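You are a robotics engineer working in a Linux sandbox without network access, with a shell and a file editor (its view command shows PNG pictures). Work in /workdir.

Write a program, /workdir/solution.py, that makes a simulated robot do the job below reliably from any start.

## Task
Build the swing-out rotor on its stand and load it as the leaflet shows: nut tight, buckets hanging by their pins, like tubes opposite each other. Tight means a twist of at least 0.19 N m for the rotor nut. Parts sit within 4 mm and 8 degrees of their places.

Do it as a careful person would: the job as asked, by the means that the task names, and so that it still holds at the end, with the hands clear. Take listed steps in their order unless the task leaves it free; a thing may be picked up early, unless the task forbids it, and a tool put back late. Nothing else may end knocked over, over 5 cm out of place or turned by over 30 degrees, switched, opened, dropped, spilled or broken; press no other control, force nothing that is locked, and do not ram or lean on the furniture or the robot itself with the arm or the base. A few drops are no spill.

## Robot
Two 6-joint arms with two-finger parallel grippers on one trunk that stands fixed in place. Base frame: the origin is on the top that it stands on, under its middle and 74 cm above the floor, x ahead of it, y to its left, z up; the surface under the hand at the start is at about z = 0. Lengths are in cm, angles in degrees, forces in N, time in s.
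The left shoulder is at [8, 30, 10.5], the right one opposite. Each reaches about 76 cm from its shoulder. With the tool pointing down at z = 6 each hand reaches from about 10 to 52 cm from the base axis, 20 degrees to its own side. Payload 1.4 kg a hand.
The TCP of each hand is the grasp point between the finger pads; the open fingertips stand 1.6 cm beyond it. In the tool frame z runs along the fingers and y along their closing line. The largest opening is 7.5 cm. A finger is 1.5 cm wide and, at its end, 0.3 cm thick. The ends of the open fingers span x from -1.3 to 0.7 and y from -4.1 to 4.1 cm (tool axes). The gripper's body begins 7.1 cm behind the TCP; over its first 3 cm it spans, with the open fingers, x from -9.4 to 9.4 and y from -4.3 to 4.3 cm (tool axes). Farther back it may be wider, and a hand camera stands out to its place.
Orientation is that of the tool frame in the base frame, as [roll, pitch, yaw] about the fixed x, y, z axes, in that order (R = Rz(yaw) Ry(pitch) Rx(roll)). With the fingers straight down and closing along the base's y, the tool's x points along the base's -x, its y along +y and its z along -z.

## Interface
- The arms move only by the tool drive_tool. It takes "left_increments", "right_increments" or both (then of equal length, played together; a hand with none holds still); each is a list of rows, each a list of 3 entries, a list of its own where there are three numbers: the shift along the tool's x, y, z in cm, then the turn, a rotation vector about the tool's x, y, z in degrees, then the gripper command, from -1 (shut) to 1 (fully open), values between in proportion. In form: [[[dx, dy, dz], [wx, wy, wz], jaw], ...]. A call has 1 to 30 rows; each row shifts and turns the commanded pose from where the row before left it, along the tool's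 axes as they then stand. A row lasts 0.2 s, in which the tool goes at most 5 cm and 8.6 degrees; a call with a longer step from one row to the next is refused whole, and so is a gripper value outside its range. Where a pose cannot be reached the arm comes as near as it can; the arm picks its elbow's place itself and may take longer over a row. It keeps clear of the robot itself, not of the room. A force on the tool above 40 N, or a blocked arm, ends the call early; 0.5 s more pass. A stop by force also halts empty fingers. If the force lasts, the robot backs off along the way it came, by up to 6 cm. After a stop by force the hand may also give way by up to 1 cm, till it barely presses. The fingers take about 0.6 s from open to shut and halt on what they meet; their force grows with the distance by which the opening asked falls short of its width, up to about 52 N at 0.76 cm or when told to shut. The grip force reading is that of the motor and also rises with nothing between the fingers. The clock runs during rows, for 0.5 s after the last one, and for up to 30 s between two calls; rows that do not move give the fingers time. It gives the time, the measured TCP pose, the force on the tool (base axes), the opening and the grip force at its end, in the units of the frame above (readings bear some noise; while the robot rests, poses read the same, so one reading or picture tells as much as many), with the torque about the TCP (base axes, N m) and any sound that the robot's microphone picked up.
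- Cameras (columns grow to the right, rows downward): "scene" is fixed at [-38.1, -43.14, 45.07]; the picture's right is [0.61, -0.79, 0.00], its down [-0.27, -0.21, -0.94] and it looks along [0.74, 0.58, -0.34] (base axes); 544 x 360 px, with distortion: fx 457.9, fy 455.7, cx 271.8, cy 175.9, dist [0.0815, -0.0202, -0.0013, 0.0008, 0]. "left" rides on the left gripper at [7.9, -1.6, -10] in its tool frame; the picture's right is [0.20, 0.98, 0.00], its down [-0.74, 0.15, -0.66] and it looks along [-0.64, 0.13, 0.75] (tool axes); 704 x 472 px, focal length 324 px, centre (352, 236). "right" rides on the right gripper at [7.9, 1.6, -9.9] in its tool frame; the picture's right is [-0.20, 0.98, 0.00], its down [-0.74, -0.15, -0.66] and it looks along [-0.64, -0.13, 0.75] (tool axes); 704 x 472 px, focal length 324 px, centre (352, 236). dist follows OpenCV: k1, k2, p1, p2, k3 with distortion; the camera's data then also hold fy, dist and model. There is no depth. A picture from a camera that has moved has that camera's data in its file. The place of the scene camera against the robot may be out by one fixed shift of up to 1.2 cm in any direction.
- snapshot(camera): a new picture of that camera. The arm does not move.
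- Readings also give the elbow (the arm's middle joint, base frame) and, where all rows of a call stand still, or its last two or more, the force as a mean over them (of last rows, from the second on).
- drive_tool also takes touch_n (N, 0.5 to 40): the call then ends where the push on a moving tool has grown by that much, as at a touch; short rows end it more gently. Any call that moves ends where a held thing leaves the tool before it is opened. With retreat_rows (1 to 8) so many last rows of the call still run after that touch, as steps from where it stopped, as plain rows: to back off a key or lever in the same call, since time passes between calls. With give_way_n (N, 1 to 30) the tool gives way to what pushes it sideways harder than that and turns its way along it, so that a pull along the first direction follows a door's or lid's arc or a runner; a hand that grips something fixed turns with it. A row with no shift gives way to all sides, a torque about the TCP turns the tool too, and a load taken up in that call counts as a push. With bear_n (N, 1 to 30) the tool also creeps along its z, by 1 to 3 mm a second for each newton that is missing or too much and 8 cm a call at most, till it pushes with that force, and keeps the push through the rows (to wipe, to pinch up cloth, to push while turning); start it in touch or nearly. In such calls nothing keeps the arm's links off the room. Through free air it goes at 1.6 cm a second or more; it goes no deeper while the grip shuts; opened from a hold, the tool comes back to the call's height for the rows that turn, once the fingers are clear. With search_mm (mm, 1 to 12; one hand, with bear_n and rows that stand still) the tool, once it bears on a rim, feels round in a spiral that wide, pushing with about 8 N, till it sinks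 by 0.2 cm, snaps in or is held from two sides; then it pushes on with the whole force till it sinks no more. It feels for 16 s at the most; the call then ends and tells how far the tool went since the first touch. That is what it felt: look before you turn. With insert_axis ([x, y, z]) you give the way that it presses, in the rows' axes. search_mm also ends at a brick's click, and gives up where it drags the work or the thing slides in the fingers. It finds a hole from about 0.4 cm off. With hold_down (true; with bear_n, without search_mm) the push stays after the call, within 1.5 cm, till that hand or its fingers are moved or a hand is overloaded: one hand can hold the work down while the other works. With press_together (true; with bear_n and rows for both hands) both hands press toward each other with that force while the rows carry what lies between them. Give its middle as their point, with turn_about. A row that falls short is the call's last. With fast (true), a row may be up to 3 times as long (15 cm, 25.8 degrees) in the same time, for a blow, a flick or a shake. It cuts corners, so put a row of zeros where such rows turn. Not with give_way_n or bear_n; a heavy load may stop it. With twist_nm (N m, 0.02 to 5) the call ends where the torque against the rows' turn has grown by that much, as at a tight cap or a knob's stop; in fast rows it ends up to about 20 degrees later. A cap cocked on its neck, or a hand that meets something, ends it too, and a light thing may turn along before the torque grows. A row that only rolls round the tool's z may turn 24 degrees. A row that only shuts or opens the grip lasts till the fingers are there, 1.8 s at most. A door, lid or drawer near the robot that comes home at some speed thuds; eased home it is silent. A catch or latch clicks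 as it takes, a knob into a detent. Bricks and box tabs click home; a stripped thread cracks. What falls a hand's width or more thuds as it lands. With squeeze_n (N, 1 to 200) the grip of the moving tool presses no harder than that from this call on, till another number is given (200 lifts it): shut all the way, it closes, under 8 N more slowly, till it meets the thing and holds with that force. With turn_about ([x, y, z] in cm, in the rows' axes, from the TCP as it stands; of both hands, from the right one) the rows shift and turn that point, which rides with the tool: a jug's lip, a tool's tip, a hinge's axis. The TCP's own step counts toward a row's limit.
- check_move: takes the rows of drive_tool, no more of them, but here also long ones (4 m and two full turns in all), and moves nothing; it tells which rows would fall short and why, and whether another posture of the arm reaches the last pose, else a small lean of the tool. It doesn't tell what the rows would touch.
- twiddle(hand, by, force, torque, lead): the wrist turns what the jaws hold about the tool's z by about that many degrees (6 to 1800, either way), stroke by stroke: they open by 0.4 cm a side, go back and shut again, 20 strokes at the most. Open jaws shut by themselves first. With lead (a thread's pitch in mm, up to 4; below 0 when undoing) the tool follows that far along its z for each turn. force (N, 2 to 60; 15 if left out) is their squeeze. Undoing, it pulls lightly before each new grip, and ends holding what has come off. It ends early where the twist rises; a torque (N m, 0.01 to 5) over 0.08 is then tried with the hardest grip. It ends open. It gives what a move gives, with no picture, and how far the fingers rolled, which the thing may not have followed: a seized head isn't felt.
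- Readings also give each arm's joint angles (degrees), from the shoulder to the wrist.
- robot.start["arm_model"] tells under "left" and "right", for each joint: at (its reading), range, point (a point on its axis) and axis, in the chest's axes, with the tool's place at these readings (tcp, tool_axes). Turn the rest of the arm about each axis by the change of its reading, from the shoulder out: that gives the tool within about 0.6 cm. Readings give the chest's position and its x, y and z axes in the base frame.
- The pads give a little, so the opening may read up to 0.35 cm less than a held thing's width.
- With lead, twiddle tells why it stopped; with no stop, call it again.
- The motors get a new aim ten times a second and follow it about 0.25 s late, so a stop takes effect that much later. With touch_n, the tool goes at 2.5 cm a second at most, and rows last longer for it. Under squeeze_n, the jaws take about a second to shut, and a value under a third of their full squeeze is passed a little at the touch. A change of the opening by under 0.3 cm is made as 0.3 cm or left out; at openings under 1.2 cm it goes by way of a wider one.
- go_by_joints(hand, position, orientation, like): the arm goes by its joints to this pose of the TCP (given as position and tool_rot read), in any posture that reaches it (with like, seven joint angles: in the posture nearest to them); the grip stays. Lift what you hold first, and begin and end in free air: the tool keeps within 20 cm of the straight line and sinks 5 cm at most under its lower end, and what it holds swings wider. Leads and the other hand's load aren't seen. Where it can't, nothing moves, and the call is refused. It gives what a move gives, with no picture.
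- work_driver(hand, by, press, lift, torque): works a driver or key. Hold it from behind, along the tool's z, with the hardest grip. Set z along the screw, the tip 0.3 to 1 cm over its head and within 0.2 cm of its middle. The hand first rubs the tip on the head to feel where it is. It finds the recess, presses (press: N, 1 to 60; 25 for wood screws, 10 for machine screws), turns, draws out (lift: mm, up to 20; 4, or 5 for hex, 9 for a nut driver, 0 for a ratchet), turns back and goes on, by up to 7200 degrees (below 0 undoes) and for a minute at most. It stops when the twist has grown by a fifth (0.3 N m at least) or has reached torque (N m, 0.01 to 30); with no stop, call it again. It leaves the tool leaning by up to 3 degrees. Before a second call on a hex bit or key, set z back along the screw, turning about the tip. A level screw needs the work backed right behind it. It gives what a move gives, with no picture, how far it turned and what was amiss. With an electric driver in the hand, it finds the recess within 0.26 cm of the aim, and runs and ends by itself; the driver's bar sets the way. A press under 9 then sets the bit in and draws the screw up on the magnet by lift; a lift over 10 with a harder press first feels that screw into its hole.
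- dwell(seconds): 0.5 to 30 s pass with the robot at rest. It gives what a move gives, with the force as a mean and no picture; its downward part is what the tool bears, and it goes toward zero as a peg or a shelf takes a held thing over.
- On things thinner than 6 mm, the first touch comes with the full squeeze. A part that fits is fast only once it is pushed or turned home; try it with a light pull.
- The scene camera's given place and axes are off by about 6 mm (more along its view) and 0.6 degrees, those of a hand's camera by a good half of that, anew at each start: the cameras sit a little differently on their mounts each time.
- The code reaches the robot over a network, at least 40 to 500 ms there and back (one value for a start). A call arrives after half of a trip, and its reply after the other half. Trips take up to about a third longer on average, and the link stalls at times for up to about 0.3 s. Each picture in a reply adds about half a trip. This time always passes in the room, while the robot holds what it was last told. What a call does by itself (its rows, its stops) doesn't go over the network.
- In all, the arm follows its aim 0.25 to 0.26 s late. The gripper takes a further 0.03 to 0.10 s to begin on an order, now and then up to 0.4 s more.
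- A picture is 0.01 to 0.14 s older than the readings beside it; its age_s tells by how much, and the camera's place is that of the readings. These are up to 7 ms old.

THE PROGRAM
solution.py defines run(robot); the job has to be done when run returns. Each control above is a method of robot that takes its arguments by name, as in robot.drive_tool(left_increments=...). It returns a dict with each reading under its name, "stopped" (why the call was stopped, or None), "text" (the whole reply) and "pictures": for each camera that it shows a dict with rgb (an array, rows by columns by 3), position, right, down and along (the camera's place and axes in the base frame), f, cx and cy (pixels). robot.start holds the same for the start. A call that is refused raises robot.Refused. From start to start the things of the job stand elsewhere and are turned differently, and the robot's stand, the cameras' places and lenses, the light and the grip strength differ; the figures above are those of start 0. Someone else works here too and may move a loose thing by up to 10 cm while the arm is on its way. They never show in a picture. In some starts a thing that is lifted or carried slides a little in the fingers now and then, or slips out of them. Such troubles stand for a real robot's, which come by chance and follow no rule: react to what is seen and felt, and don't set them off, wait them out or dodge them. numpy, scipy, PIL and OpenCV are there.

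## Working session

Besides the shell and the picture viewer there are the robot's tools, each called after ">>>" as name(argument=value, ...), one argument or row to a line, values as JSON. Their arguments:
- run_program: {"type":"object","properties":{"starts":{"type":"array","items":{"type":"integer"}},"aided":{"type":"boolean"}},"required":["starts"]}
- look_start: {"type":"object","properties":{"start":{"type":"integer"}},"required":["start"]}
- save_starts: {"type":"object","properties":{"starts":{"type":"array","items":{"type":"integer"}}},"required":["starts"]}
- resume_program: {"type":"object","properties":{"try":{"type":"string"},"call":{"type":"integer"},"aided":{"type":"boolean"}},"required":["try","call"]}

Start 0 reads:
time_s: 0.0
left_position: [39.65, 29.53, 11.25]
left_tool_rot: [-179.6, -1.0, -179.9]
left_contact_force: [-0.8, -0.5, 0.0]
left_ft_torque: [-0.01, -0.02, 0.01]
left_finger_gap: 7.5
left_grip_force: 0.0
left_joint angles: [0.5, 25.3, 0.0, 76.6, 79.1, 89.6, 0.6]
left_elbow: [19.3, 29.9, 34.4]
right_position: [39.64, -29.54, 11.92]
right_tool_rot: [179.5, -2.1, 179.9]
right_contact_force: [0.5, 0.5, -0.8]
right_ft_torque: [0.04, -0.01, 0.01]
right_finger_gap: 7.5
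right_grip_force: 0.2
right_joint angles: [0.5, 26.4, 0.0, 73.7, 82.0, 89.5, 0.6]
right_elbow: [19.7, -29.91, 34.21]
chest position: [0.0, -0.02, 10.5]
chest axes: [[1.0, 0.0, 0.0], [0.0, 1.0, 0.0], [0.0, 0.0, 1.0]]
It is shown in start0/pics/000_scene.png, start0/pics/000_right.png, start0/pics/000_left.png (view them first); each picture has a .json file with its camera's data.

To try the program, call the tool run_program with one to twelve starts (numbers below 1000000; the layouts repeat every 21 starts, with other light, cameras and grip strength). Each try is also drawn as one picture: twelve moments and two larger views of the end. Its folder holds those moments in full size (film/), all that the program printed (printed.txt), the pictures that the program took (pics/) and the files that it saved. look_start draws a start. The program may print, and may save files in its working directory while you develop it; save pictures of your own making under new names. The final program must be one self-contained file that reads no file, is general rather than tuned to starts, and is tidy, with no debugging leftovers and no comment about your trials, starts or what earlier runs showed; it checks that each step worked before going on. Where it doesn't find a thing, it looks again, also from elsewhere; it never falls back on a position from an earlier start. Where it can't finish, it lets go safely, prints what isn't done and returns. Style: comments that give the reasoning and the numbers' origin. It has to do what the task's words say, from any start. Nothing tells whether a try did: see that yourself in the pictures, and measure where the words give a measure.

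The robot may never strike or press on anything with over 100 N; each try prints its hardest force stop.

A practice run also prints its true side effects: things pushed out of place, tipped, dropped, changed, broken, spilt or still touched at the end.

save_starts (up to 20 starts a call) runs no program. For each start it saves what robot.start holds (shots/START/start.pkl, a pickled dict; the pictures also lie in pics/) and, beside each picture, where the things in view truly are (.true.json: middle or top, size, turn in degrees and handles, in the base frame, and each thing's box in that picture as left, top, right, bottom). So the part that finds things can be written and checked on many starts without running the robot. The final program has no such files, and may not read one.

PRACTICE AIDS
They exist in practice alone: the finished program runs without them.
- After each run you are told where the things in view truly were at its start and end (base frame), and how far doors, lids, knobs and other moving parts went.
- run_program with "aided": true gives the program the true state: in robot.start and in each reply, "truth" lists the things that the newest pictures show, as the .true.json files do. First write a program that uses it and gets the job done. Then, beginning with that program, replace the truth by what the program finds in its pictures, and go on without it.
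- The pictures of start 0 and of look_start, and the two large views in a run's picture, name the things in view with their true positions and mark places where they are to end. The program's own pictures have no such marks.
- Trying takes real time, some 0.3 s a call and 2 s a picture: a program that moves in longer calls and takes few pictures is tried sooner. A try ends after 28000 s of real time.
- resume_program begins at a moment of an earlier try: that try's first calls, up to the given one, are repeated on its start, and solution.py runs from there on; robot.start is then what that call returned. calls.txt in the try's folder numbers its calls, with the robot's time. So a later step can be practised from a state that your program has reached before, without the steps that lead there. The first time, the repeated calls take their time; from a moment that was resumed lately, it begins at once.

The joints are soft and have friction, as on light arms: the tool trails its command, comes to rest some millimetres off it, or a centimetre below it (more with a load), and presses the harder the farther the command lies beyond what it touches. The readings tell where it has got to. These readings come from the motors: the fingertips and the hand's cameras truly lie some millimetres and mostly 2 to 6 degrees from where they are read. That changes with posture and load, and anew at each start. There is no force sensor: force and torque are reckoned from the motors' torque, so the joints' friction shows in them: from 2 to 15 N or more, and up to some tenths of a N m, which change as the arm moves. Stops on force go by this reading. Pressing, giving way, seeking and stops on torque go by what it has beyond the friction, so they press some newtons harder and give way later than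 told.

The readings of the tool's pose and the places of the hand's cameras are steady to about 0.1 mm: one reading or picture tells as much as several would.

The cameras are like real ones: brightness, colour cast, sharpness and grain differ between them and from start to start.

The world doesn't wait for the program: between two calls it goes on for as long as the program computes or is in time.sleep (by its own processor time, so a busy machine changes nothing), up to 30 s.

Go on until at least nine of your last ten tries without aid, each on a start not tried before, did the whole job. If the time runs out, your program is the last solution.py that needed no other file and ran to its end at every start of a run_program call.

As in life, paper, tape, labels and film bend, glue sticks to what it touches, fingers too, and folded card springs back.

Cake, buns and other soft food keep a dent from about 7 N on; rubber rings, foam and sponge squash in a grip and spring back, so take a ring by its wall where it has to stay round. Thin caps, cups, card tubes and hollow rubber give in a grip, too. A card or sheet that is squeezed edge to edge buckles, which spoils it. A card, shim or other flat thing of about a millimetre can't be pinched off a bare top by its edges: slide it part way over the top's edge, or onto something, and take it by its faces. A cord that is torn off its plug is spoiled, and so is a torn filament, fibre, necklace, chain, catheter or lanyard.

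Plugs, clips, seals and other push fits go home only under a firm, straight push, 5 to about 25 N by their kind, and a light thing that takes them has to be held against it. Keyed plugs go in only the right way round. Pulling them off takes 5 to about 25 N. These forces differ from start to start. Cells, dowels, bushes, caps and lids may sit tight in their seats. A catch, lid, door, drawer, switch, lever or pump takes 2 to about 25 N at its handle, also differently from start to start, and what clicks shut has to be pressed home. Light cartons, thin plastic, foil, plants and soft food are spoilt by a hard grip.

```bash
cd /workdir; ls -laR . | head -50; cat start0/pics/*.json; nproc; free -g; python3 -c "import cv2, scipy, numpy; print(cv2.__version__, scipy.__version__, numpy.__version__)"; pip list 2>/dev/null
```

```text
.:
total 16
drwxr-xr-x  4 agent agent 4096 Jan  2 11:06 .
drwxr-xr-x 22 root  root  4096 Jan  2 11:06 ..
drwxr-xr-x  2 agent agent 4096 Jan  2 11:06 pics
drwxr-xr-x  3 agent agent 4096 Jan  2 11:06 start0

./pics:
total 8
drwxr-xr-x 2 agent agent 4096 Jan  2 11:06 .
drwxr-xr-x 4 agent agent 4096 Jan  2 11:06 ..

./start0:
total 12
drwxr-xr-x 3 agent agent 4096 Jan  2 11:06 .
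drwxr-xr-x 4 agent agent 4096 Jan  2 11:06 ..
drwxr-xr-x 2 agent agent 4096 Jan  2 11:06 pics

./start0/pics:
total 1144
drwxr-xr-x 2 agent agent   4096 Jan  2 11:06 .
drwxr-xr-x 3 agent agent   4096 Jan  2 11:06 ..
-rw-r--r-- 1 agent agent    196 Jan  1  1970 000_left.json
-rw-r--r-- 1 agent agent 484447 Jan  1  1970 000_left.png
-rw-r--r-- 1 agent agent    197 Jan  1  1970 000_right.json
-rw-r--r-- 1 agent agent 350279 Jan  1  1970 000_right.png
-rw-r--r-- 1 agent agent    275 Jan  1  1970 000_scene.json
-rw-r--r-- 1 agent agent 307429 Jan  1  1970 000_scene.png
{"position": [31.92, 27.98, 21.33], "right": [-0.2035, 0.9791, -0.0043], "down": [0.7498, 0.1587, 0.6423], "along": [0.6295, 0.1274, -0.7664], "f": 323.9, "cx": 352.0, "cy": 236.0, "age_s": 0.047}{"position": [32.05, -27.88, 22.24], "right": [0.2062, 0.9785, 0.0005], "down": [0.7607, -0.1606, 0.6289], "along": [0.6154, -0.1294, -0.7776], "f": 323.9, "cx": 352.0, "cy": 236.0, "age_s": 0.035}{"position": [-38.1, -43.14, 45.07], "right": [0.6142, -0.7891, 0.0], "down": [-0.2716, -0.2114, -0.9389], "along": [0.7409, 0.5767, -0.3442], "f": 457.9, "cx": 271.8, "cy": 175.9, "fy": 455.7, "dist": [0.0815, -0.0202, -0.0013, 0.0008, 0], "model": "radial", "age_s": 0.053}2
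               total        used        free      shared  buff/cache   available
Mem:               3           0           3           0           0           3
Swap:              0           0           0
4.12.0 1.16.1 2.3.5
```

View /workdir/start0/pics/000_scene.png

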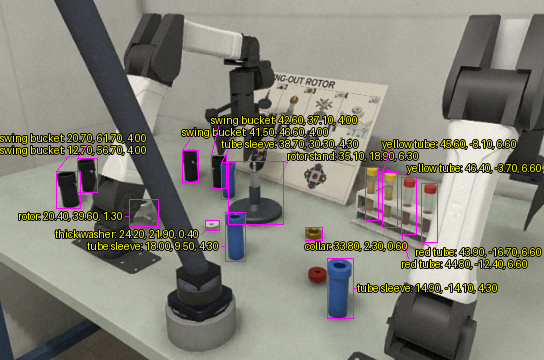

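View /workdir/start0/pics/000_right.png

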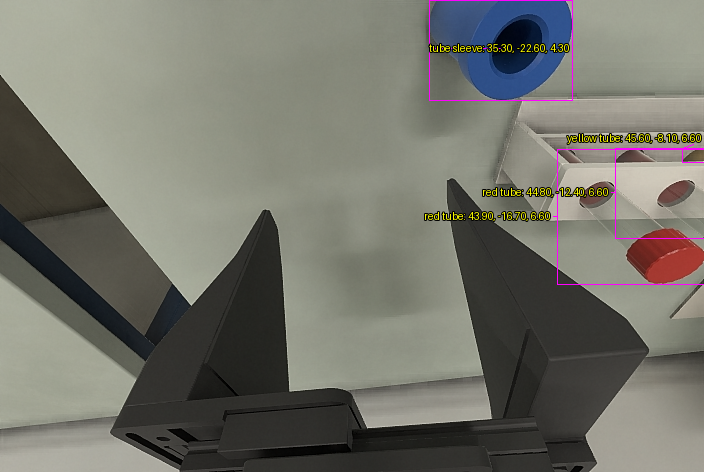

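View /workdir/start0/pics/000_left.png

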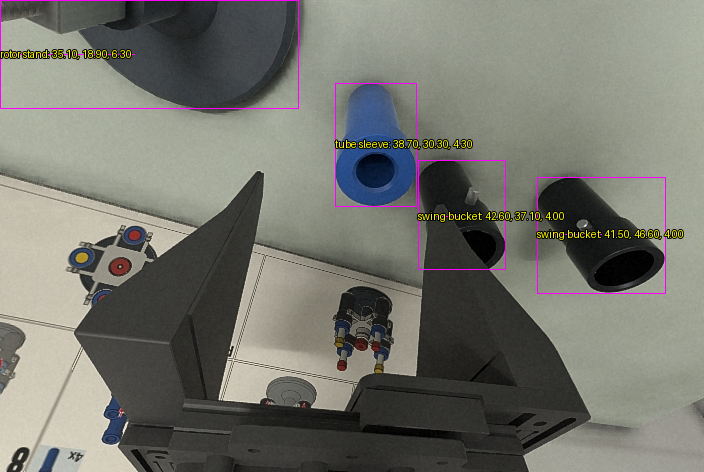

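>>> save_starts(
  starts=[0,1,2,3,4,5,6,7,8,9,10,11,12,13,14,15,16,17,18,19],
)

```text
shots/0: start.pkl, pics/000_scene.true.json, pics/000_right.true.json, pics/000_left.true.json
shots/1: start.pkl, pics/000_scene.true.json, pics/000_right.true.json, pics/000_left.true.json
shots/2: start.pkl, pics/000_scene.true.json, pics/000_right.true.json, pics/000_left.true.json
shots/3: start.pkl, pics/000_scene.true.json, pics/000_right.true.json, pics/000_left.true.json
shots/4: start.pkl, pics/000_scene.true.json, pics/000_right.true.json, pics/000_left.true.json
shots/5: start.pkl, pics/000_scene.true.json, pics/000_right.true.json, pics/000_left.true.json
shots/6: start.pkl, pics/000_scene.true.json, pics/000_right.true.json, pics/000_left.true.json
shots/7: start.pkl, pics/000_scene.true.json, pics/000_right.true.json, pics/000_left.true.json
shots/8: start.pkl, pics/000_scene.true.json, pics/000_right.true.json, pics/000_left.true.json
shots/9: start.pkl, pics/000_scene.true.json, pics/000_right.true.json, pics/000_left.true.json
shots/10: start.pkl, pics/000_scene.true.json, pics/000_right.true.json, pics/000_left.true.json
shots/11: start.pkl, pics/000_scene.true.json, pics/000_right.true.json, pics/000_left.true.json
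shots/12: start.pkl, pics/000_scene.true.json, pics/000_right.true.json, pics/000_left.true.json
shots/13: start.pkl, pics/000_scene.true.json, pics/000_right.true.json, pics/000_left.true.json
shots/14: start.pkl, pics/000_scene.true.json, pics/000_right.true.json, pics/000_left.true.json
shots/15: start.pkl, pics/000_scene.true.json, pics/000_right.true.json, pics/000_left.true.json
shots/16: start.pkl, pics/000_scene.true.json, pics/000_right.true.json, pics/000_left.true.json
shots/17: start.pkl, pics/000_scene.true.json, pics/000_right.true.json, pics/000_left.true.json
shots/18: start.pkl, pics/000_scene.true.json, pics/000_right.true.json, pics/000_left.true.json
shots/19: start.pkl, pics/000_scene.true.json, pics/000_right.true.json, pics/000_left.true.json
```

>>> look_start(
  start=1,
)

```text
time_s: 0.0
left_position: [39.53, 29.49, 11.38]
left_tool_rot: [-179.6, -1.3, -179.9]
left_contact_force: [0.4, 0.3, 0.6]
left_ft_torque: [-0.02, 0.03, 0.03]
left_finger_gap: 7.49
left_grip_force: 0.3
left_joint angles: [0.6, 25.3, 0.0, 76.4, 79.6, 89.6, 0.7]
left_elbow: [19.3, 29.91, 34.4]
right_position: [39.47, -29.49, 12.02]
right_tool_rot: [179.6, -2.4, 179.7]
right_contact_force: [0.8, 0.4, 0.4]
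right_ft_torque: [-0.01, -0.02, 0.04]
right_finger_gap: 7.49
right_grip_force: 0.0
right_joint angles: [0.5, 26.3, 0.0, 73.7, 82.4, 89.6, 0.8]
right_elbow: [19.7, -29.9, 34.21]
chest position: [0.01, 0.0, 10.5]
chest axes: [[1.0, 0.0, 0.0], [0.0, 1.0, 0.0], [0.0, 0.0, 1.0]]
pictures: runs/002_start1/pics/000_scene.png, runs/002_start1/pics/000_right.png, runs/002_start1/pics/000_left.png
```

```bash
cd /workdir; ls -R shots/0 runs; cat shots/0/pics/000_scene.true.json; echo; cat shots/0/pics/000_left.true.json; python3 -c "
import pickle
d=pickle.load(open('shots/0/start.pkl','rb'))
for k,v in d.items():
    if k=='pictures':
        for c,p in v.items(): print(c,{a:(b if a!='rgb' else b.shape) for a,b in p.items()})
    else: print(k,repr(v))
"
```

```text
runs:
002_start1

runs/002_start1:
pics

runs/002_start1/pics:
000_left.json
000_left.png
000_right.json
000_right.png
000_scene.json
000_scene.png

shots/0:
pics
start.pkl

shots/0/pics:
000_left.json
000_left.png
000_left.true.json
000_right.json
000_right.png
000_right.true.json
000_scene.json
000_scene.png
000_scene.true.json
{"time_s": 0.0, "things": [{"name": "rotor stand", "centre": [35.1, 18.9, 6.3], "size": [12.4, 12.4, 12.5], "yaw": -13.0, "tilt": 0, "foot_top_z": [0.0, 12.5], "box": [228, 161, 283, 224]}, {"name": "collar", "centre": [33.8, 2.3, 0.6], "size": [3.4, 3.4, 1.2], "yaw": -135.0, "tilt": 0, "foot_top_z": [0.0, 1.2], "box": [305, 227, 322, 240]}, {"name": "rotor", "centre": [20.4, 39.6, 1.3], "size": [15.4, 15.4, 2.6], "yaw": 86.0, "tilt": 0, "foot_top_z": [0.0, 2.6], "box": [129, 199, 158, 226]}, {"name": "thick washer", "centre": [24.2, 21.9, 0.4], "size": [3.0, 3.0, 0.8], "yaw": -73.0, "tilt": 0, "foot_top_z": [0.0, 0.8], "box": [205, 220, 219, 230]}, {"name": "swing bucket", "centre": [12.7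, 56.7, 4.0], "size": [4.0, 5.8, 8.0], "yaw": -167.0, "tilt": 0, "foot_top_z": [0.0, 8.0], "box": [56, 171, 80, 208]}, {"name": "tube sleeve", "centre": [38.7, 30.3, 4.3], "size": [3.6, 3.6, 8.6], "yaw": 139.0, "tilt": 0, "foot_top_z": [0.0, 8.6], "box": [221, 162, 235, 199]}, {"name": "yellow tube", "centre": [46.4, -3.7, 6.6], "size": [2.2, 2.2, 11.9], "yaw": -101.0, "tilt": 0, "foot_top_z": [0.6, 12.5], "box": [365, 167, 378, 220]}, {"name": "swing bucket", "centre": [20.7, 61.7, 4.0], "size": [4.0, 5.8, 8.0], "yaw": -8.0, "tilt": 0, "foot_top_z": [0.0, 8.0], "box": [77, 158, 97, 192]}, {"name": "tube sleeve", "centre": [18.0, 9.5, 4.3], "size": [3.6, 3.6, 8.6], "yaw": -111.0, "tilt": 0, "foot_top_z": [0.0, 8.6], "box": [225, 212, 245, 261]}, {"name": "red tube", "centre": [43.9, -16.7, 6.6], "size": [2.2, 2.2, 11.9], "yaw": -101.0, "tilt": 0, "foot_top_z": [0.6, 12.5], "box": [421, 183, 437, 242]}, {"name": "swing bucket", "centre": [41.5, 46.6, 4.0], "size": [4.0, 5.8, 8.0], "yaw": -25.0, "tilt": 0, "foot_top_z": [0.0, 8.0], "box": [182, 150, 198, 182]}, {"name": "tube sleeve", "centre": [35.3, -22.6, 4.3], "size": [3.6, 3.6, 8.6], "yaw": -45.0, "tilt": 0, "foot_top_z": [0.0, 8.6]}, {"name": "yellow tube", "centre": [45.6, -8.1, 6.6], "size": [2.2, 2.2, 11.9], "yaw": -101.0, "tilt": 0, "foot_top_z": [0.6, 12.5], "box": [382, 172, 397, 227]}, {"name": "swing bucket", "centre": [42.6, 37.1, 4.0], "size": [4.0, 5.8, 8.0], "yaw": 100.0, "tilt": 0, "foot_top_z": [0.0, 8.0], "box": [211, 155, 226, 188]}, {"name": "tube sleeve", "centre": [14.9, -14.1, 4.3], "size": [3.6, 3.6, 8.6], "yaw": -22.0, "tilt": 0, "foot_top_z": [0.0, 8.6], "box": [327, 258, 353, 318]}, {"name": "red tube", "centre": [44.8, -12.4, 6.6], "size": [2.2, 2.2, 11.9], "yaw": -101.0, "tilt": 0, "foot_top_z":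 [0.6, 12.5], "box": [401, 177, 416, 234]}]}
{"time_s": 0.0, "things": [{"name": "rotor stand", "centre": [35.1, 18.9, 6.3], "size": [12.4, 12.4, 12.5], "yaw": -13.0, "tilt": 0, "foot_top_z": [0.0, 12.5], "box": [0, 0, 298, 108]}, {"name": "collar", "centre": [33.8, 2.3, 0.6], "size": [3.4, 3.4, 1.2], "yaw": -135.0, "tilt": 0, "foot_top_z": [0.0, 1.2]}, {"name": "rotor", "centre": [20.4, 39.6, 1.3], "size": [15.4, 15.4, 2.6], "yaw": 86.0, "tilt": 0, "foot_top_z": [0.0, 2.6]}, {"name": "thick washer", "centre": [24.2, 21.9, 0.4], "size": [3.0, 3.0, 0.8], "yaw": -73.0, "tilt": 0, "foot_top_z": [0.0, 0.8]}, {"name": "swing bucket", "centre": [12.7, 56.7, 4.0], "size": [4.0, 5.8, 8.0], "yaw": -167.0, "tilt": 0, "foot_top_z": [0.0, 8.0]}, {"name": "tube sleeve", "centre": [38.7, 30.3, 4.3], "size": [3.6, 3.6, 8.6], "yaw": 139.0, "tilt": 0, "foot_top_z": [0.0, 8.6], "box": [335, 83, 416, 206]}, {"name": "yellow tube", "centre": [46.4, -3.7, 6.6], "size": [2.2, 2.2, 11.9], "yaw": -101.0, "tilt": 0, "foot_top_z": [0.6, 12.5]}, {"name": "swing bucket", "centre": [20.7, 61.7, 4.0], "size": [4.0, 5.8, 8.0], "yaw": -8.0, "tilt": 0, "foot_top_z": [0.0, 8.0]}, {"name": "tube sleeve", "centre": [18.0, 9.5, 4.3], "size": [3.6, 3.6, 8.6], "yaw": -111.0, "tilt": 0, "foot_top_z": [0.0, 8.6]}, {"name": "red tube", "centre": [43.9, -16.7, 6.6], "size": [2.2, 2.2, 11.9], "yaw": -101.0, "tilt": 0, "foot_top_z": [0.6, 12.5]}, {"name": "swing bucket", "centre": [41.5, 46.6, 4.0], "size": [4.0, 5.8, 8.0], "yaw": -25.0, "tilt": 0, "foot_top_z": [0.0, 8.0], "box": [537, 177, 665, 293]}, {"name": "tube sleeve", "centre": [35.3, -22.6, 4.3], "size": [3.6, 3.6, 8.6], "yaw": -45.0, "tilt": 0, "foot_top_z": [0.0, 8.6]}, {"name": "yellow tube", "centre": [45.6, -8.1, 6.6], "size": [2.2, 2.2, 11.9], "yaw":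 -101.0, "tilt": 0, "foot_top_z": [0.6, 12.5]}, {"name": "swing bucket", "centre": [42.6, 37.1, 4.0], "size": [4.0, 5.8, 8.0], "yaw": 100.0, "tilt": 0, "foot_top_z": [0.0, 8.0], "box": [418, 160, 505, 269]}, {"name": "tube sleeve", "centre": [14.9, -14.1, 4.3], "size": [3.6, 3.6, 8.6], "yaw": -22.0, "tilt": 0, "foot_top_z": [0.0, 8.6]}, {"name": "red tube", "centre": [44.8, -12.4, 6.6], "size": [2.2, 2.2, 11.9], "yaw": -101.0, "tilt": 0, "foot_top_z": [0.6, 12.5]}]}stopped None
text 'time_s: 0.0\nleft_position: [39.65, 29.53, 11.25]\nleft_tool_rot: [-179.6, -1.0, -179.9]\nleft_contact_force: [-0.8, -0.5, 0.0]\nleft_ft_torque: [-0.01, -0.02, 0.01]\nleft_finger_gap: 7.5\nleft_grip_force: 0.0\nleft_joint angles: [0.5, 25.3, 0.0, 76.6, 79.1, 89.6, 0.6]\nleft_elbow: [19.3, 29.9, 34.4]\nright_position: [39.64, -29.54, 11.92]\nright_tool_rot: [179.5, -2.1, 179.9]\nright_contact_force: [0.5, 0.5, -0.8]\nright_ft_torque: [0.04, -0.01, 0.01]\nright_finger_gap: 7.5\nright_grip_force: 0.2\nright_joint angles: [0.5, 26.4, 0.0, 73.7, 82.0, 89.5, 0.6]\nright_elbow: [19.7, -29.91, 34.21]\nchest position: [0.0, -0.02, 10.5]\nchest axes: [[1.0, 0.0, 0.0], [0.0, 1.0, 0.0], [0.0, 0.0, 1.0]]'
time_s 0.0
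left_position [39.65, 29.53, 11.25]
left_tool_rot [-179.6, -1.0, -179.9]
left_contact_force [-0.8, -0.5, 0.0]
left_ft_torque [-0.01, -0.02, 0.01]
left_finger_gap 7.5
left_grip_force 0.0
left_joint angles [0.5, 25.3, 0.0, 76.6, 79.1, 89.6, 0.6]
left_elbow [19.3, 29.9, 34.4]
right_position [39.64, -29.54, 11.92]
right_tool_rot [179.5, -2.1, 179.9]
right_contact_force [0.5, 0.5, -0.8]
right_ft_torque [0.04, -0.01, 0.01]
right_finger_gap 7.5
right_grip_force 0.2
right_joint angles [0.5, 26.4, 0.0, 73.7, 82.0, 89.5, 0.6]
right_elbow [19.7, -29.91, 34.21]
chest position [0.0, -0.02, 10.5]
chest axes [[1.0, 0.0, 0.0], [0.0, 1.0, 0.0], [0.0, 0.0, 1.0]]
scene {'position': array([-38.1 , -43.14,  45.07]), 'right': array([ 0.6142, -0.7891,  0.    ]), 'down': array([-0.2716, -0.2114, -0.9389]), 'along': array([ 0.7409,  0.5767, -0.3442]), 'f': 457.9, 'cx': 271.8, 'cy': 175.9, 'fy': 455.7, 'dist': array([ 0.0815, -0.0202, -0.0013,  0.0008,  0.    ]), 'model': 'radial', 'age_s': 0.053, 'rgb': (360, 544, 3)}
right {'position': array([ 32.05, -27.88,  22.24]), 'right': array([2.062e-01, 9.785e-01, 5.000e-04]), 'down': array([ 0.7607, -0.1606,  0.6289]), 'along': array([ 0.6154, -0.1294, -0.7776]), 'f': 323.9, 'cx': 352.0, 'cy': 236.0, 'age_s': 0.035, 'rgb': (472, 704, 3)}
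left {'position': array([31.92, 27.98, 21.33]), 'right': array([-0.2035,  0.9791, -0.0043]), 'down': array([0.7498, 0.1587, 0.6423]), 'along': array([ 0.6295,  0.1274, -0.7664]), 'f': 323.9, 'cx': 352.0, 'cy': 236.0, 'age_s': 0.047, 'rgb': (472, 704, 3)}
arm_model {'left': {'at': [0.49, 25.26, 0.0, 76.63, 79.15, 89.57, 0.59], 'range': [[-148.0, 173.0], [-88.0, 118.0], [0.0, 0.0], [2.0, 175.0], [-88.0, 88.0], [2.0, 178.0], [-118.0, 118.0]], 'point': [[6.0, 30.0, -4.09], [8.0, 29.98, 0.0], [8.0, 29.98, 0.0], [19.27, 29.89, 23.88], [44.48, 29.67, 24.7], [48.29, 29.64, 17.23], [44.28, 29.65, 13.77]], 'axis': [[0.0, 0.0, -1.0], [0.0085, 1.0, 0.0], [0.0, 0.0, 0.0], [0.0085, 1.0, 0.0], [0.0085, 1.0, 0.0], [0.9998, -0.0085, -0.0182], [0.0182, 0.0074, 0.9998]], 'slides': [False, False, False, False, False, False, False], 'tcp': [39.64, 29.54, 0.75], 'tool_axes': [[-0.9998, -0.0018, 0.0183], [-0.002, 1.0, -0.0074], [-0.0182, -0.0074, -0.9998]]}, 'right': {'at': [0.48, 26.38, 0.0, 73.72, 81.97, 89.48, 0.58], 'range': [[-148.0, 173.0], [-88.0, 118.0], [0.0, 0.0], [2.0, 175.0], [-88.0, 88.0], [2.0, 178.0], [-118.0, 118.0]], 'point': [[6.0, -30.0, -4.09], [8.0, -29.98, 0.0], [8.0, -29.98, 0.0], [19.73, -29.88, 23.65], [44.9, -29.67, 25.27], [48.58, -29.64, 17.73], [44.51, -29.65, 14.35]], 'axis': [[0.0, 0.0, 1.0], [-0.0084, 1.0, 0.0], [0.0, 0.0, 0.0], [-0.0084, 1.0, 0.0], [-0.0084, 1.0, 0.0], [-0.9993, -0.0084, 0.036], [-0.0361, 0.0087, -0.9993]], 'slides': [False, False, False, False, False, False, False], 'tcp': [39.64, -29.52, 1.41], 'tool_axes': [[-0.9993, 0.0017, 0.0361], [0.002, 1.0, 0.0087], [-0.0361, 0.0087, -0.9993]]}}
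```

View /workdir/runs/002_start1/pics/000_scene.png

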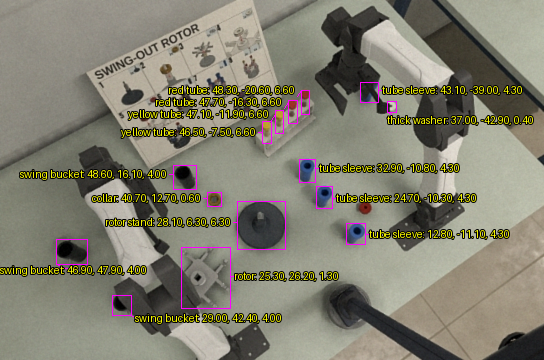

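```bash
cd /workdir; python3 -c "
import pickle,json,numpy as np
from PIL import Image
for g in range(4):
    M=Image.new('RGB',(544*3,360*2))
    for i in range(6):
        s=g*6+i
        if s>19: break
        d=pickle.load(open(f'shots/{s}/start.pkl','rb'))
        im=Image.fromarray(d['pictures']['scene']['rgb'])
        M.paste(im,((i%3)*544,(i//3)*360))
    M.save(f'pics/scenes{g}.png')
for s in range(20):
    d=pickle.load(open(f'shots/{s}/start.pkl','rb'))
    p=d['pictures']['scene']
    print(s,p['position'],p['along'],p['f'],p['rgb'].shape,d['pictures']['left']['rgb'].shape,d['pictures']['left']['f'],d['pictures']['left'].get('dist'),d['left_position'],d['right_position'],d['chest position'])
    t=json.load(open(f'shots/{s}/pics/000_scene.true.json'))['things']
    for x in sorted(t,key=lambda x:x['name']): print('    ',x['name'],x['centre'],x['size'],x['yaw'])
" > /tmp/o.txt; grep -v '^  ' /tmp/o.txt; head -60 /tmp/o.txt; grep '^  ' /tmp/o.txt | sed 's/\[[^]]*\]//' | sed 's/\] .*/]/' | sort | uniq -c
```

```text
0 [-38.1  -43.14  45.07] [ 0.7409  0.5767 -0.3442] 457.9 (360, 544, 3) (472, 704, 3) 323.9 None [39.65, 29.53, 11.25] [39.64, -29.54, 11.92] [0.0, -0.02, 10.5]
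1 [  4.73  17.67 108.96] [ 0.2794 -0.1893 -0.9413] 435.4 (360, 544, 3) (472, 704, 3) 323.9 None [39.53, 29.49, 11.38] [39.47, -29.49, 12.02] [0.01, 0.0, 10.5]
2 [-12.55  93.44  34.17] [ 0.4102 -0.8621 -0.2977] 488.5 (360, 544, 3) (472, 704, 3) 323.9 None [39.65, 29.49, 12.84] [39.32, -29.51, 12.53] [-0.01, -0.02, 10.48]
3 [-21.88  84.62  53.25] [ 0.5017 -0.7374 -0.4522] 434.2 (360, 544, 3) (472, 704, 3) 323.9 None [39.68, 29.49, 10.31] [39.48, -29.5, 11.96] [0.0, 0.0, 10.5]
4 [ 12.61  39.78 104.76] [ 0.1463 -0.319  -0.9364] 331.8 (360, 544, 3) (472, 704, 3) 323.9 None [39.78, 29.45, 11.4] [39.69, -29.51, 11.86] [-0.0, 0.0, 10.49]
5 [-41.86  70.06  39.23] [ 0.7923 -0.5226 -0.315 ] 483.1 (360, 544, 3) (472, 704, 3) 323.9 None [39.61, 29.51, 11.21] [39.6, -29.55, 11.85] [0.0, -0.01, 10.5]
6 [-13.14 -99.59  35.96] [ 0.3963  0.9006 -0.1785] 488.5 (360, 544, 3) (472, 704, 3) 323.9 None [39.64, 29.47, 11.23] [39.62, -29.55, 11.9] [-0.01, -0.01, 10.49]
7 [ -47.27 -184.21   58.92] [ 0.374   0.9034 -0.2097] 488.5 (360, 544, 3) (472, 704, 3) 323.9 None [39.66, 29.54, 11.23] [39.65, -29.53, 11.84] [0.02, -0.0, 10.48]
8 [-68.69 -38.98  59.07] [ 0.8153  0.4344 -0.3827] 488.5 (360, 544, 3) (472, 704, 3) 323.9 None [39.53, 29.46, 11.24] [38.72, -22.14, 11.86] [-0.0, 0.01, 10.5]
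9 [-23.34 -50.22  49.26] [ 0.6809  0.6105 -0.4046] 488.5 (360, 544, 3) (472, 704, 3) 323.9 None [39.63, 29.53, 11.2] [39.65, -29.57, 11.88] [0.02, -0.0, 10.49]
10 [  6.91  24.79 113.99] [ 0.2283 -0.1606 -0.9603] 369.3 (360, 544, 3) (472, 704, 3) 323.9 None [39.67, 29.53, 11.53] [39.35, -29.51, 12.17] [0.0, -0.01, 10.5]
11 [-43.33 -17.71  50.83] [ 0.8558  0.2215 -0.4675] 430.1 (360, 544, 3) (472, 704, 3) 323.9 None [39.85, 29.49, 10.86] [30.55, -29.54, 12.36] [-0.01, -0.02, 10.49]
12 [  5.58  13.91 109.56] [ 2.194e-01 -2.000e-04 -9.756e-01] 456.7 (360, 544, 3) (472, 704, 3) 323.9 None [39.64, 29.52, 11.37] [39.48, -29.54, 12.08] [0.01, -0.0, 10.49]
13 [-26.47 -44.92  53.3 ] [ 0.6375  0.608  -0.4733] 454.7 (360, 544, 3) (472, 704, 3) 323.9 None [39.72, 29.55, 11.24] [39.73, -29.48, 11.81] [-0.0, -0.01, 10.51]
14 [ -0.36 -46.53  90.02] [ 0.2184  0.6138 -0.7586] 488.5 (360, 544, 3) (472, 704, 3) 323.9 None [39.84, 29.52, 12.3] [39.69, -29.53, 10.89] [-0.01, -0.01, 10.5]
15 [  1.17  37.16 103.64] [ 0.2949 -0.2197 -0.9299] 345.6 (360, 544, 3) (472, 704, 3) 323.9 None [39.79, 29.49, 11.04] [39.85, -29.59, 12.63] [0.0, 0.02, 10.48]
16 [-35.72 -48.28  41.55] [ 0.7258  0.6102 -0.3177] 487.8 (360, 544, 3) (472, 704, 3) 323.9 None [39.26, 29.51, 11.52] [39.87, -29.53, 11.88] [0.01, -0.0, 10.48]
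17 [-26.95 -51.61  46.75] [ 0.6477  0.6605 -0.3797] 487.5 (360, 544, 3) (472, 704, 3) 323.9 None [39.42, 29.63, 11.23] [39.68, -29.54, 11.82] [-0.01, 0.0, 10.52]
18 [ -8.45  19.13 106.98] [ 3.845e-01  6.000e-04 -9.231e-01] 477.9 (360, 544, 3) (472, 704, 3) 323.9 None [39.81, 29.48, 10.56] [39.76, -29.49, 12.03] [0.0, 0.01, 10.5]
19 [  4.98  12.61 112.65] [ 0.1284  0.0115 -0.9917] 394.6 (360, 544, 3) (472, 704, 3) 323.9 None [39.76, 29.47, 11.22] [39.68, -29.53, 11.82] [-0.0, 0.0, 10.49]
0 [-38.1  -43.14  45.07] [ 0.7409  0.5767 -0.3442] 457.9 (360, 544, 3) (472, 704, 3) 323.9 None [39.65, 29.53, 11.25] [39.64, -29.54, 11.92] [0.0, -0.02, 10.5]
     collar [33.8, 2.3, 0.6] [3.4, 3.4, 1.2] -135.0
     red tube [43.9, -16.7, 6.6] [2.2, 2.2, 11.9] -101.0
     red tube [44.8, -12.4, 6.6] [2.2, 2.2, 11.9] -101.0
     rotor [20.4, 39.6, 1.3] [15.4, 15.4, 2.6] 86.0
     rotor stand [35.1, 18.9, 6.3] [12.4, 12.4, 12.5] -13.0
     swing bucket [12.7, 56.7, 4.0] [4.0, 5.8, 8.0] -167.0
     swing bucket [20.7, 61.7, 4.0] [4.0, 5.8, 8.0] -8.0
     swing bucket [41.5, 46.6, 4.0] [4.0, 5.8, 8.0] -25.0
     swing bucket [42.6, 37.1, 4.0] [4.0, 5.8, 8.0] 100.0
     thick washer [24.2, 21.9, 0.4] [3.0, 3.0, 0.8] -73.0
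     tube sleeve [38.7, 30.3, 4.3] [3.6, 3.6, 8.6] 139.0
     tube sleeve [18.0, 9.5, 4.3] [3.6, 3.6, 8.6] -111.0
     tube sleeve [35.3, -22.6, 4.3] [3.6, 3.6, 8.6] -45.0
     tube sleeve [14.9, -14.1, 4.3] [3.6, 3.6, 8.6] -22.0
     yellow tube [46.4, -3.7, 6.6] [2.2, 2.2, 11.9] -101.0
     yellow tube [45.6, -8.1, 6.6] [2.2, 2.2, 11.9] -101.0
1 [  4.73  17.67 108.96] [ 0.2794 -0.1893 -0.9413] 435.4 (360, 544, 3) (472, 704, 3) 323.9 None [39.53, 29.49, 11.38] [39.47, -29.49, 12.02] [0.01, 0.0, 10.5]
     collar [40.7, 12.7, 0.6] [3.4, 3.4, 1.2] 122.0
     red tube [48.3, -20.6, 6.6] [2.2, 2.2, 11.9] -82.0
     red tube [47.7, -16.3, 6.6] [2.2, 2.2, 11.9] -82.0
     rotor [25.3, 26.2, 1.3] [15.4, 15.4, 2.6] -72.0
     rotor stand [28.1, 6.3, 6.3] [12.4, 12.4, 12.5] -29.0
     swing bucket [29.0, 42.4, 4.0] [4.0, 5.8, 8.0] -98.0
     swing bucket [46.9, 47.9, 4.0] [4.0, 5.8, 8.0] -113.0
     swing bucket [44.2, 35.5, 4.0] [4.0, 5.8, 8.0] -51.0
     swing bucket [48.6, 16.1, 4.0] [4.0, 5.8, 8.0] 131.0
     thick washer [37.0, -42.9, 0.4] [3.0, 3.0, 0.8] -68.0
     tube sleeve [43.1, -39.0, 4.3] [3.6, 3.6, 8.6] -163.0
     tube sleeve [32.9, -10.8, 4.3] [3.6, 3.6, 8.6] -56.0
     tube sleeve [24.7, -10.3, 4.3] [3.6, 3.6, 8.6] -147.0
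     tube sleeve [12.8, -11.1, 4.3] [3.6, 3.6, 8.6] -170.0
     yellow tube [46.5, -7.5, 6.6] [2.2, 2.2, 11.9] -82.0
     yellow tube [47.1, -11.9, 6.6] [2.2, 2.2, 11.9] -82.0
2 [-12.55  93.44  34.17] [ 0.4102 -0.8621 -0.2977] 488.5 (360, 544, 3) (472, 704, 3) 323.9 None [39.65, 29.49, 12.84] [39.32, -29.51, 12.53] [-0.01, -0.02, 10.48]
     collar [21.2, 22.9, 0.6] [3.4, 3.4, 1.2] -48.0
     leaflet [54.1, 24.1, 13.3] [42.0, 19.3, 26.5] -83.0
     red tube [36.9, -11.4, 6.6] [2.2, 2.2, 11.9] -89.0
     red tube [36.8, -7.0, 6.6] [2.2, 2.2, 11.9] -89.0
     rotor [19.9, 36.4, 1.3] [15.4, 15.4, 2.6] 92.0
     rotor nut [9.8, 0.3, 0.9] [3.2, 3.2, 1.8] 118.0
     rotor stand [32.7, 16.0, 6.3] [12.4, 12.4, 12.5] 76.0
     swing bucket [3.2, 48.2, 4.0] [4.0, 5.8, 8.0] -68.0
     swing bucket [13.4, 52.6, 4.0] [4.0, 5.8, 8.0] -147.0
     swing bucket [29.0, 50.0, 4.0] [4.0, 5.8, 8.0] -60.0
     swing bucket [36.6, 30.1, 4.0] [4.0, 5.8, 8.0] -82.0
     tube sleeve [-1.5, 10.8, 4.3] [3.6, 3.6, 8.6] 116.0
     tube sleeve [51.5, -7.6, 4.3] [3.6, 3.6, 8.6] -73.0
     tube sleeve [3.1, 18.0, 4.3] [3.6, 3.6, 8.6] 8.0
     yellow tube [36.6, 1.8, 6.6] [2.2, 2.2, 11.9] -89.0
     yellow tube [36.7, -2.6, 6.6] [2.2, 2.2, 11.9] -89.0
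3 [-21.88  84.62  53.25] [ 0.5017 -0.7374 -0.4522] 434.2 (360, 544, 3) (472, 704, 3) 323.9 None [39.68, 29.49, 10.31] [39.48, -29.5, 11.96] [0.0, 0.0, 10.5]
     collar [24.9, -25.9, 0.6] [3.4, 3.4, 1.2] -126.0
     red tube [36.8, -19.9, 6.6] [2.2, 2.2, 11.9] -92.0
     red tube [36.9, -15.5, 6.6] [2.2, 2.2, 11.9] -92.0
     rotor [24.6, 34.9, 1.3] [15.4, 15.4, 2.6] -91.0
     rotor nut [5.7, -7.6, 0.9] [3.2, 3.2, 1.8] 169.0
     rotor stand [31.3, 17.8, 6.3] [12.4, 12.4, 12.5] 10.0
     swing bucket [16.1, 49.9, 4.0] [4.0, 5.8, 8.0] -170.0
     swing bucket [26.9, 53.2, 4.0] [4.0, 5.8, 8.0] 161.0
     17      collar  [3.4, 3.4, 1.2]
      3      leaflet  [42.0, 19.3, 26.5]
     40      red tube  [2.2, 2.2, 11.9]
     20      rotor  [15.4, 15.4, 2.6]
      8      rotor nut  [3.2, 3.2, 1.8]
     20      rotor stand  [12.4, 12.4, 12.5]
     78      swing bucket  [4.0, 5.8, 8.0]
     17      thick washer  [3.0, 3.0, 0.8]
      3      tube holder  [18.0, 6.2, 7.0]
     74      tube sleeve  [3.6, 3.6, 8.6]
     40      yellow tube  [2.2, 2.2, 11.9]
```

View /workdir/pics/scenes0.png

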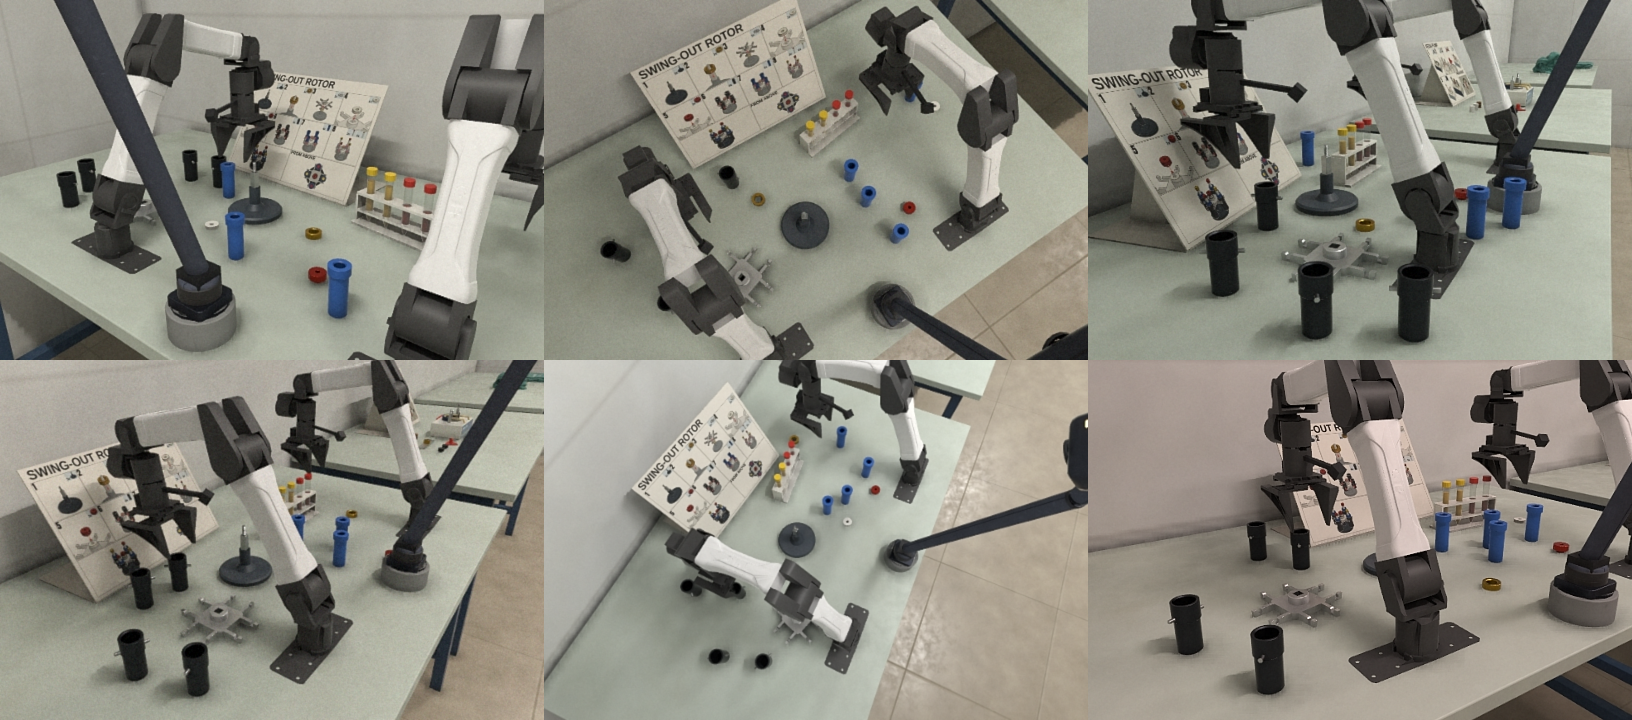

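View /workdir/pics/scenes1.png

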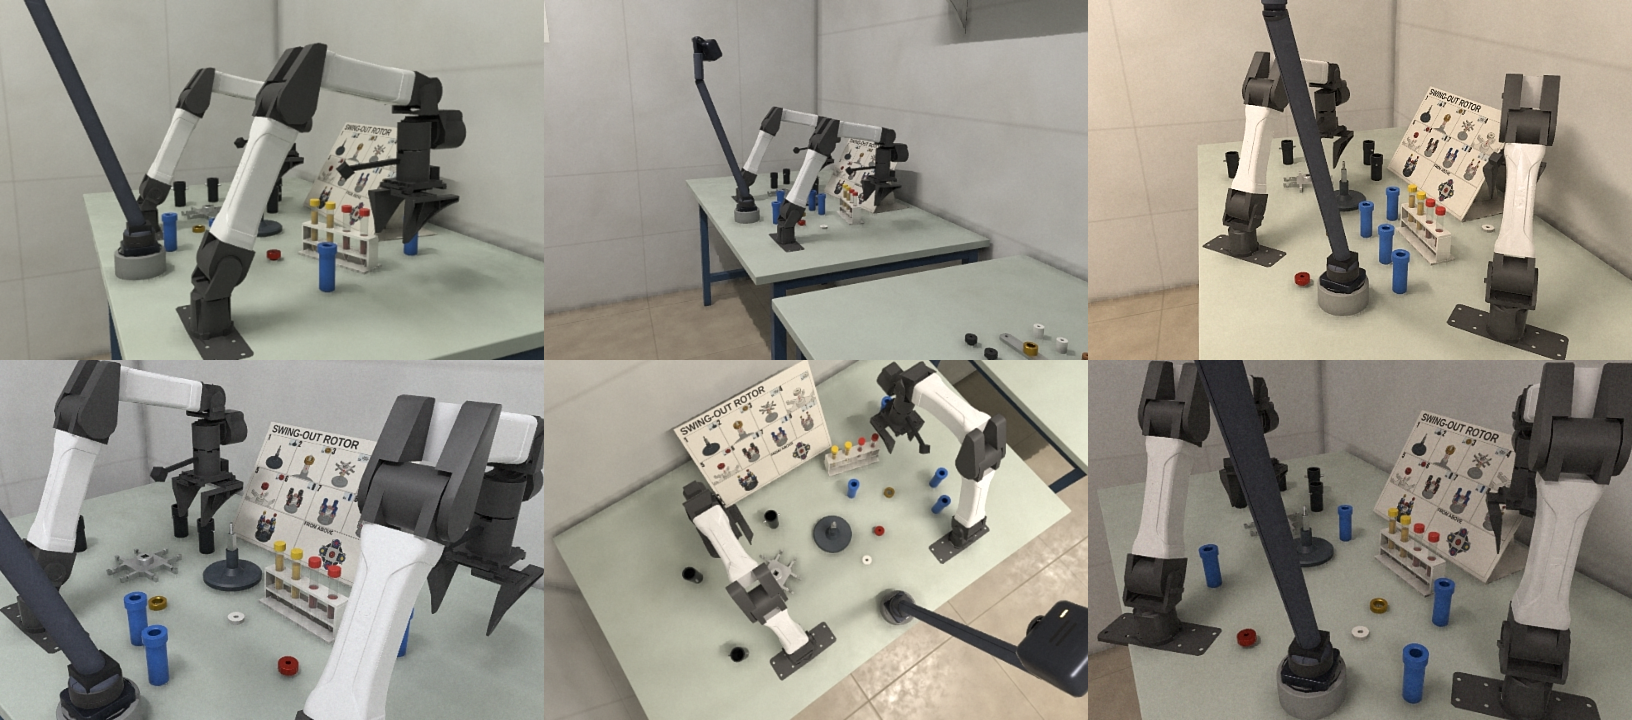

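View /workdir/pics/scenes2.png

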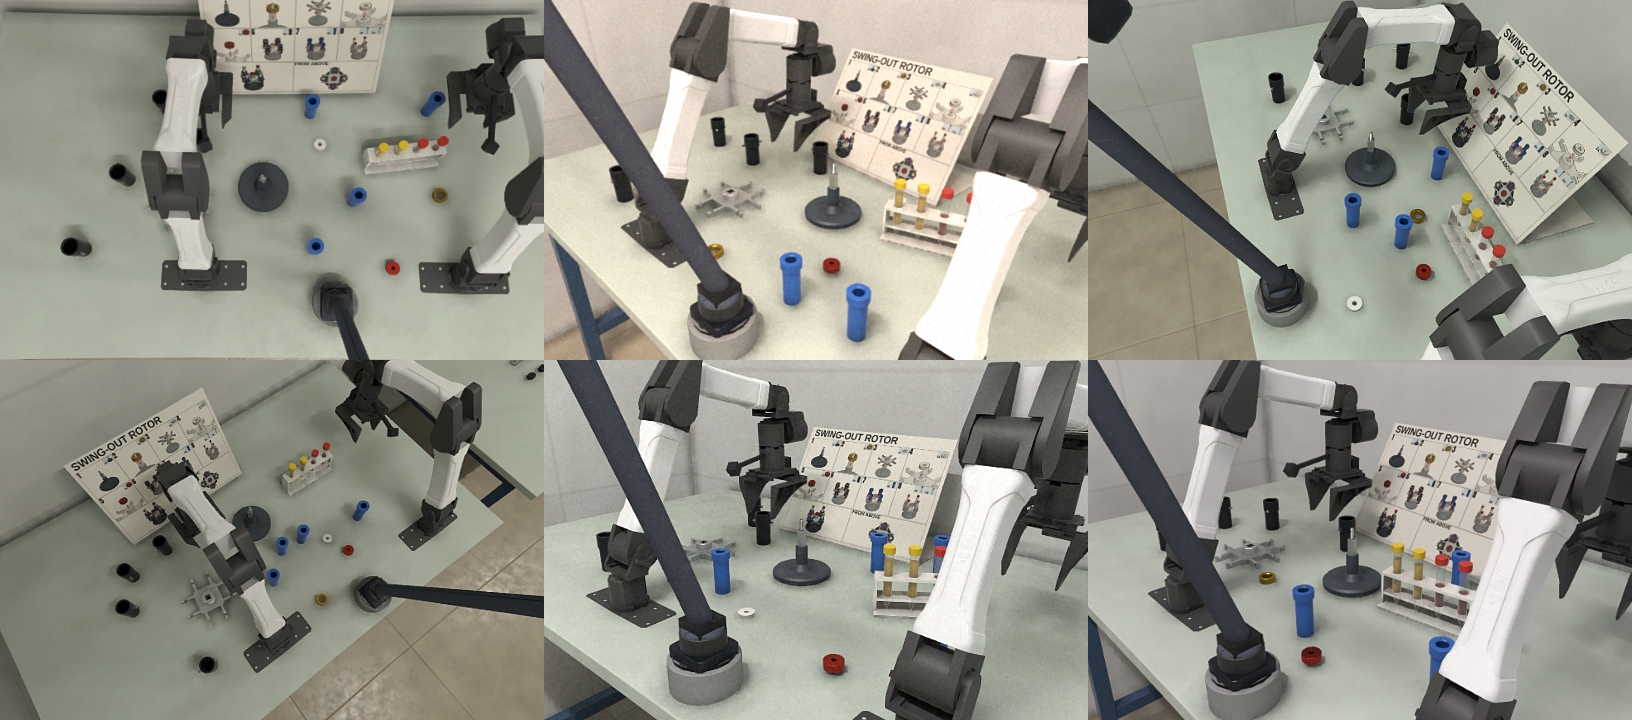

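```bash
cd /workdir; mkdir -p tools; cat > tools/layouts.py <<'E'
import pickle,json,numpy as np,cv2,glob
def things(s):
    out=[]
    for f in glob.glob(f'/workdir/shots/{s}/pics/*.true.json'):
        for x in json.load(open(f))['things']:
            if not any(x['name']==y['name'] and x['centre']==y['centre'] for y in out): out.append(x)
    return out
if __name__=='__main__':
    col={'collar':(0,170,220),'red tube':(0,0,255),'yellow tube':(0,220,220),'rotor':(150,150,150),'rotor stand':(80,60,40),'swing bucket':(0,0,0),'thick washer':(200,100,200),'tube sleeve':(255,80,0),'rotor nut':(0,0,160),'leaflet':(0,200,0),'tube holder':(0,200,0)}
    k=3
    M=np.full((4*260,5*400,3),255,np.uint8)
    allp={}
    for s in range(20):
        ox,oy=(s%5)*400+220,(s//5)*260+220
        P=lambda x,y:(int(ox-y*k),int(oy-x*k))
        for y in(30,-30): cv2.circle(M,P(6,y),4*k,(0,0,0),1)
        cv2.putText(M,str(s),(ox-200,oy-190),0,0.7,(0,0,0),2)
        cv2.circle(M,P(0,0),2,(0,0,0),1)
        for x in things(s):
            allp.setdefault(x['name'],[]).append(x['centre'][:2]+[x['yaw']])
            if x['name'] in('leaflet','tube holder','rotor'):
                b=cv2.boxPoints(((x['centre'][0],x['centre'][1]),(x['size'][0],x['size'][1]),x['yaw']))
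                cv2.polylines(M,[np.array([P(*q) for q in b])],True,col[x['name']],1)
            else: cv2.circle(M,P(*x['centre'][:2]),int(x['size'][0]/2*k),col[x['name']],-1)
    cv2.imwrite('/workdir/pics/layouts.png',M)
    for n,p in allp.items():
        p=np.array(p);print(n,len(p),p.min(0),p.max(0))
    print(allp['leaflet'],allp['tube holder']); print(allp['rotor']); print(allp['rotor stand'])
E
python3 tools/layouts.py
```

```text
rotor stand 20 [  27.1    2.3 -173. ] [ 40.2  28.4 153. ]
collar 17 [   7.7  -27.4 -160. ] [ 51.   27.6 157. ]
rotor 20 [  19.9   24.1 -179. ] [ 49.9  47.4 162. ]
thick washer 17 [  13.1  -42.9 -169. ] [ 51.   21.9 128. ]
swing bucket 78 [   3.2   15.8 -170. ] [ 73.5  66.7 161. ]
tube sleeve 74 [  -1.5  -39.  -177. ] [ 57.   30.3 176. ]
yellow tube 40 [  29.4  -16.8 -134. ] [ 49.5   4.6 -55. ]
red tube 40 [  23.7  -25.6 -134. ] [ 48.3  -4.2 -55. ]
rotor nut 8 [  1.  -14.8 -91. ] [ 24.7  10.3 169. ]
leaflet 3 [ 54.1  13.4 -93. ] [ 66.2  24.1 -83. ]
tube holder 3 [ 34.9 -13.3 -92. ] [ 38.6  -4.6 -55. ]
[[54.1, 24.1, -83.0], [63.6, 13.4, -93.0], [66.2, 19.6, -89.0]] [[37.0, -13.3, -92.0], [38.6, -12.9, -55.0], [34.9, -4.6, -81.0]]
[[20.4, 39.6, 86.0], [25.3, 26.2, -72.0], [19.9, 36.4, 92.0], [24.6, 34.9, -91.0], [22.0, 31.2, 162.0], [27.9, 38.3, 101.0], [25.8, 40.8, -84.0], [26.9, 33.6, -103.0], [46.8, 39.1, -145.0], [30.5, 35.0, -90.0], [29.4, 24.1, 25.0], [49.9, 27.9, -135.0], [23.6, 36.8, -93.0], [24.9, 31.8, -92.0], [21.8, 47.4, -179.0], [27.8, 39.2, -99.0], [32.1, 41.8, -88.0], [27.0, 41.0, -91.0], [25.2, 42.4, -34.0], [23.5, 37.6, -104.0]]
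[[35.1, 18.9, -13.0], [28.1, 6.3, -29.0], [32.7, 16.0, 76.0], [31.3, 17.8, 10.0], [33.0, 8.2, -2.0], [33.1, 14.1, 105.0], [33.0, 17.5, 26.0], [33.2, 14.5, 75.0], [39.4, 22.1, -140.0], [39.9, 17.5, -77.0], [30.1, 2.3, -35.0], [38.0, 14.9, 122.0], [27.1, 16.4, 153.0], [36.8, 11.1, -173.0], [28.2, 28.4, 149.0], [40.2, 14.9, -41.0], [36.9, 15.0, 83.0], [34.0, 14.0, 105.0], [30.1, 21.3, -84.0], [30.3, 15.6, 125.0]]
```

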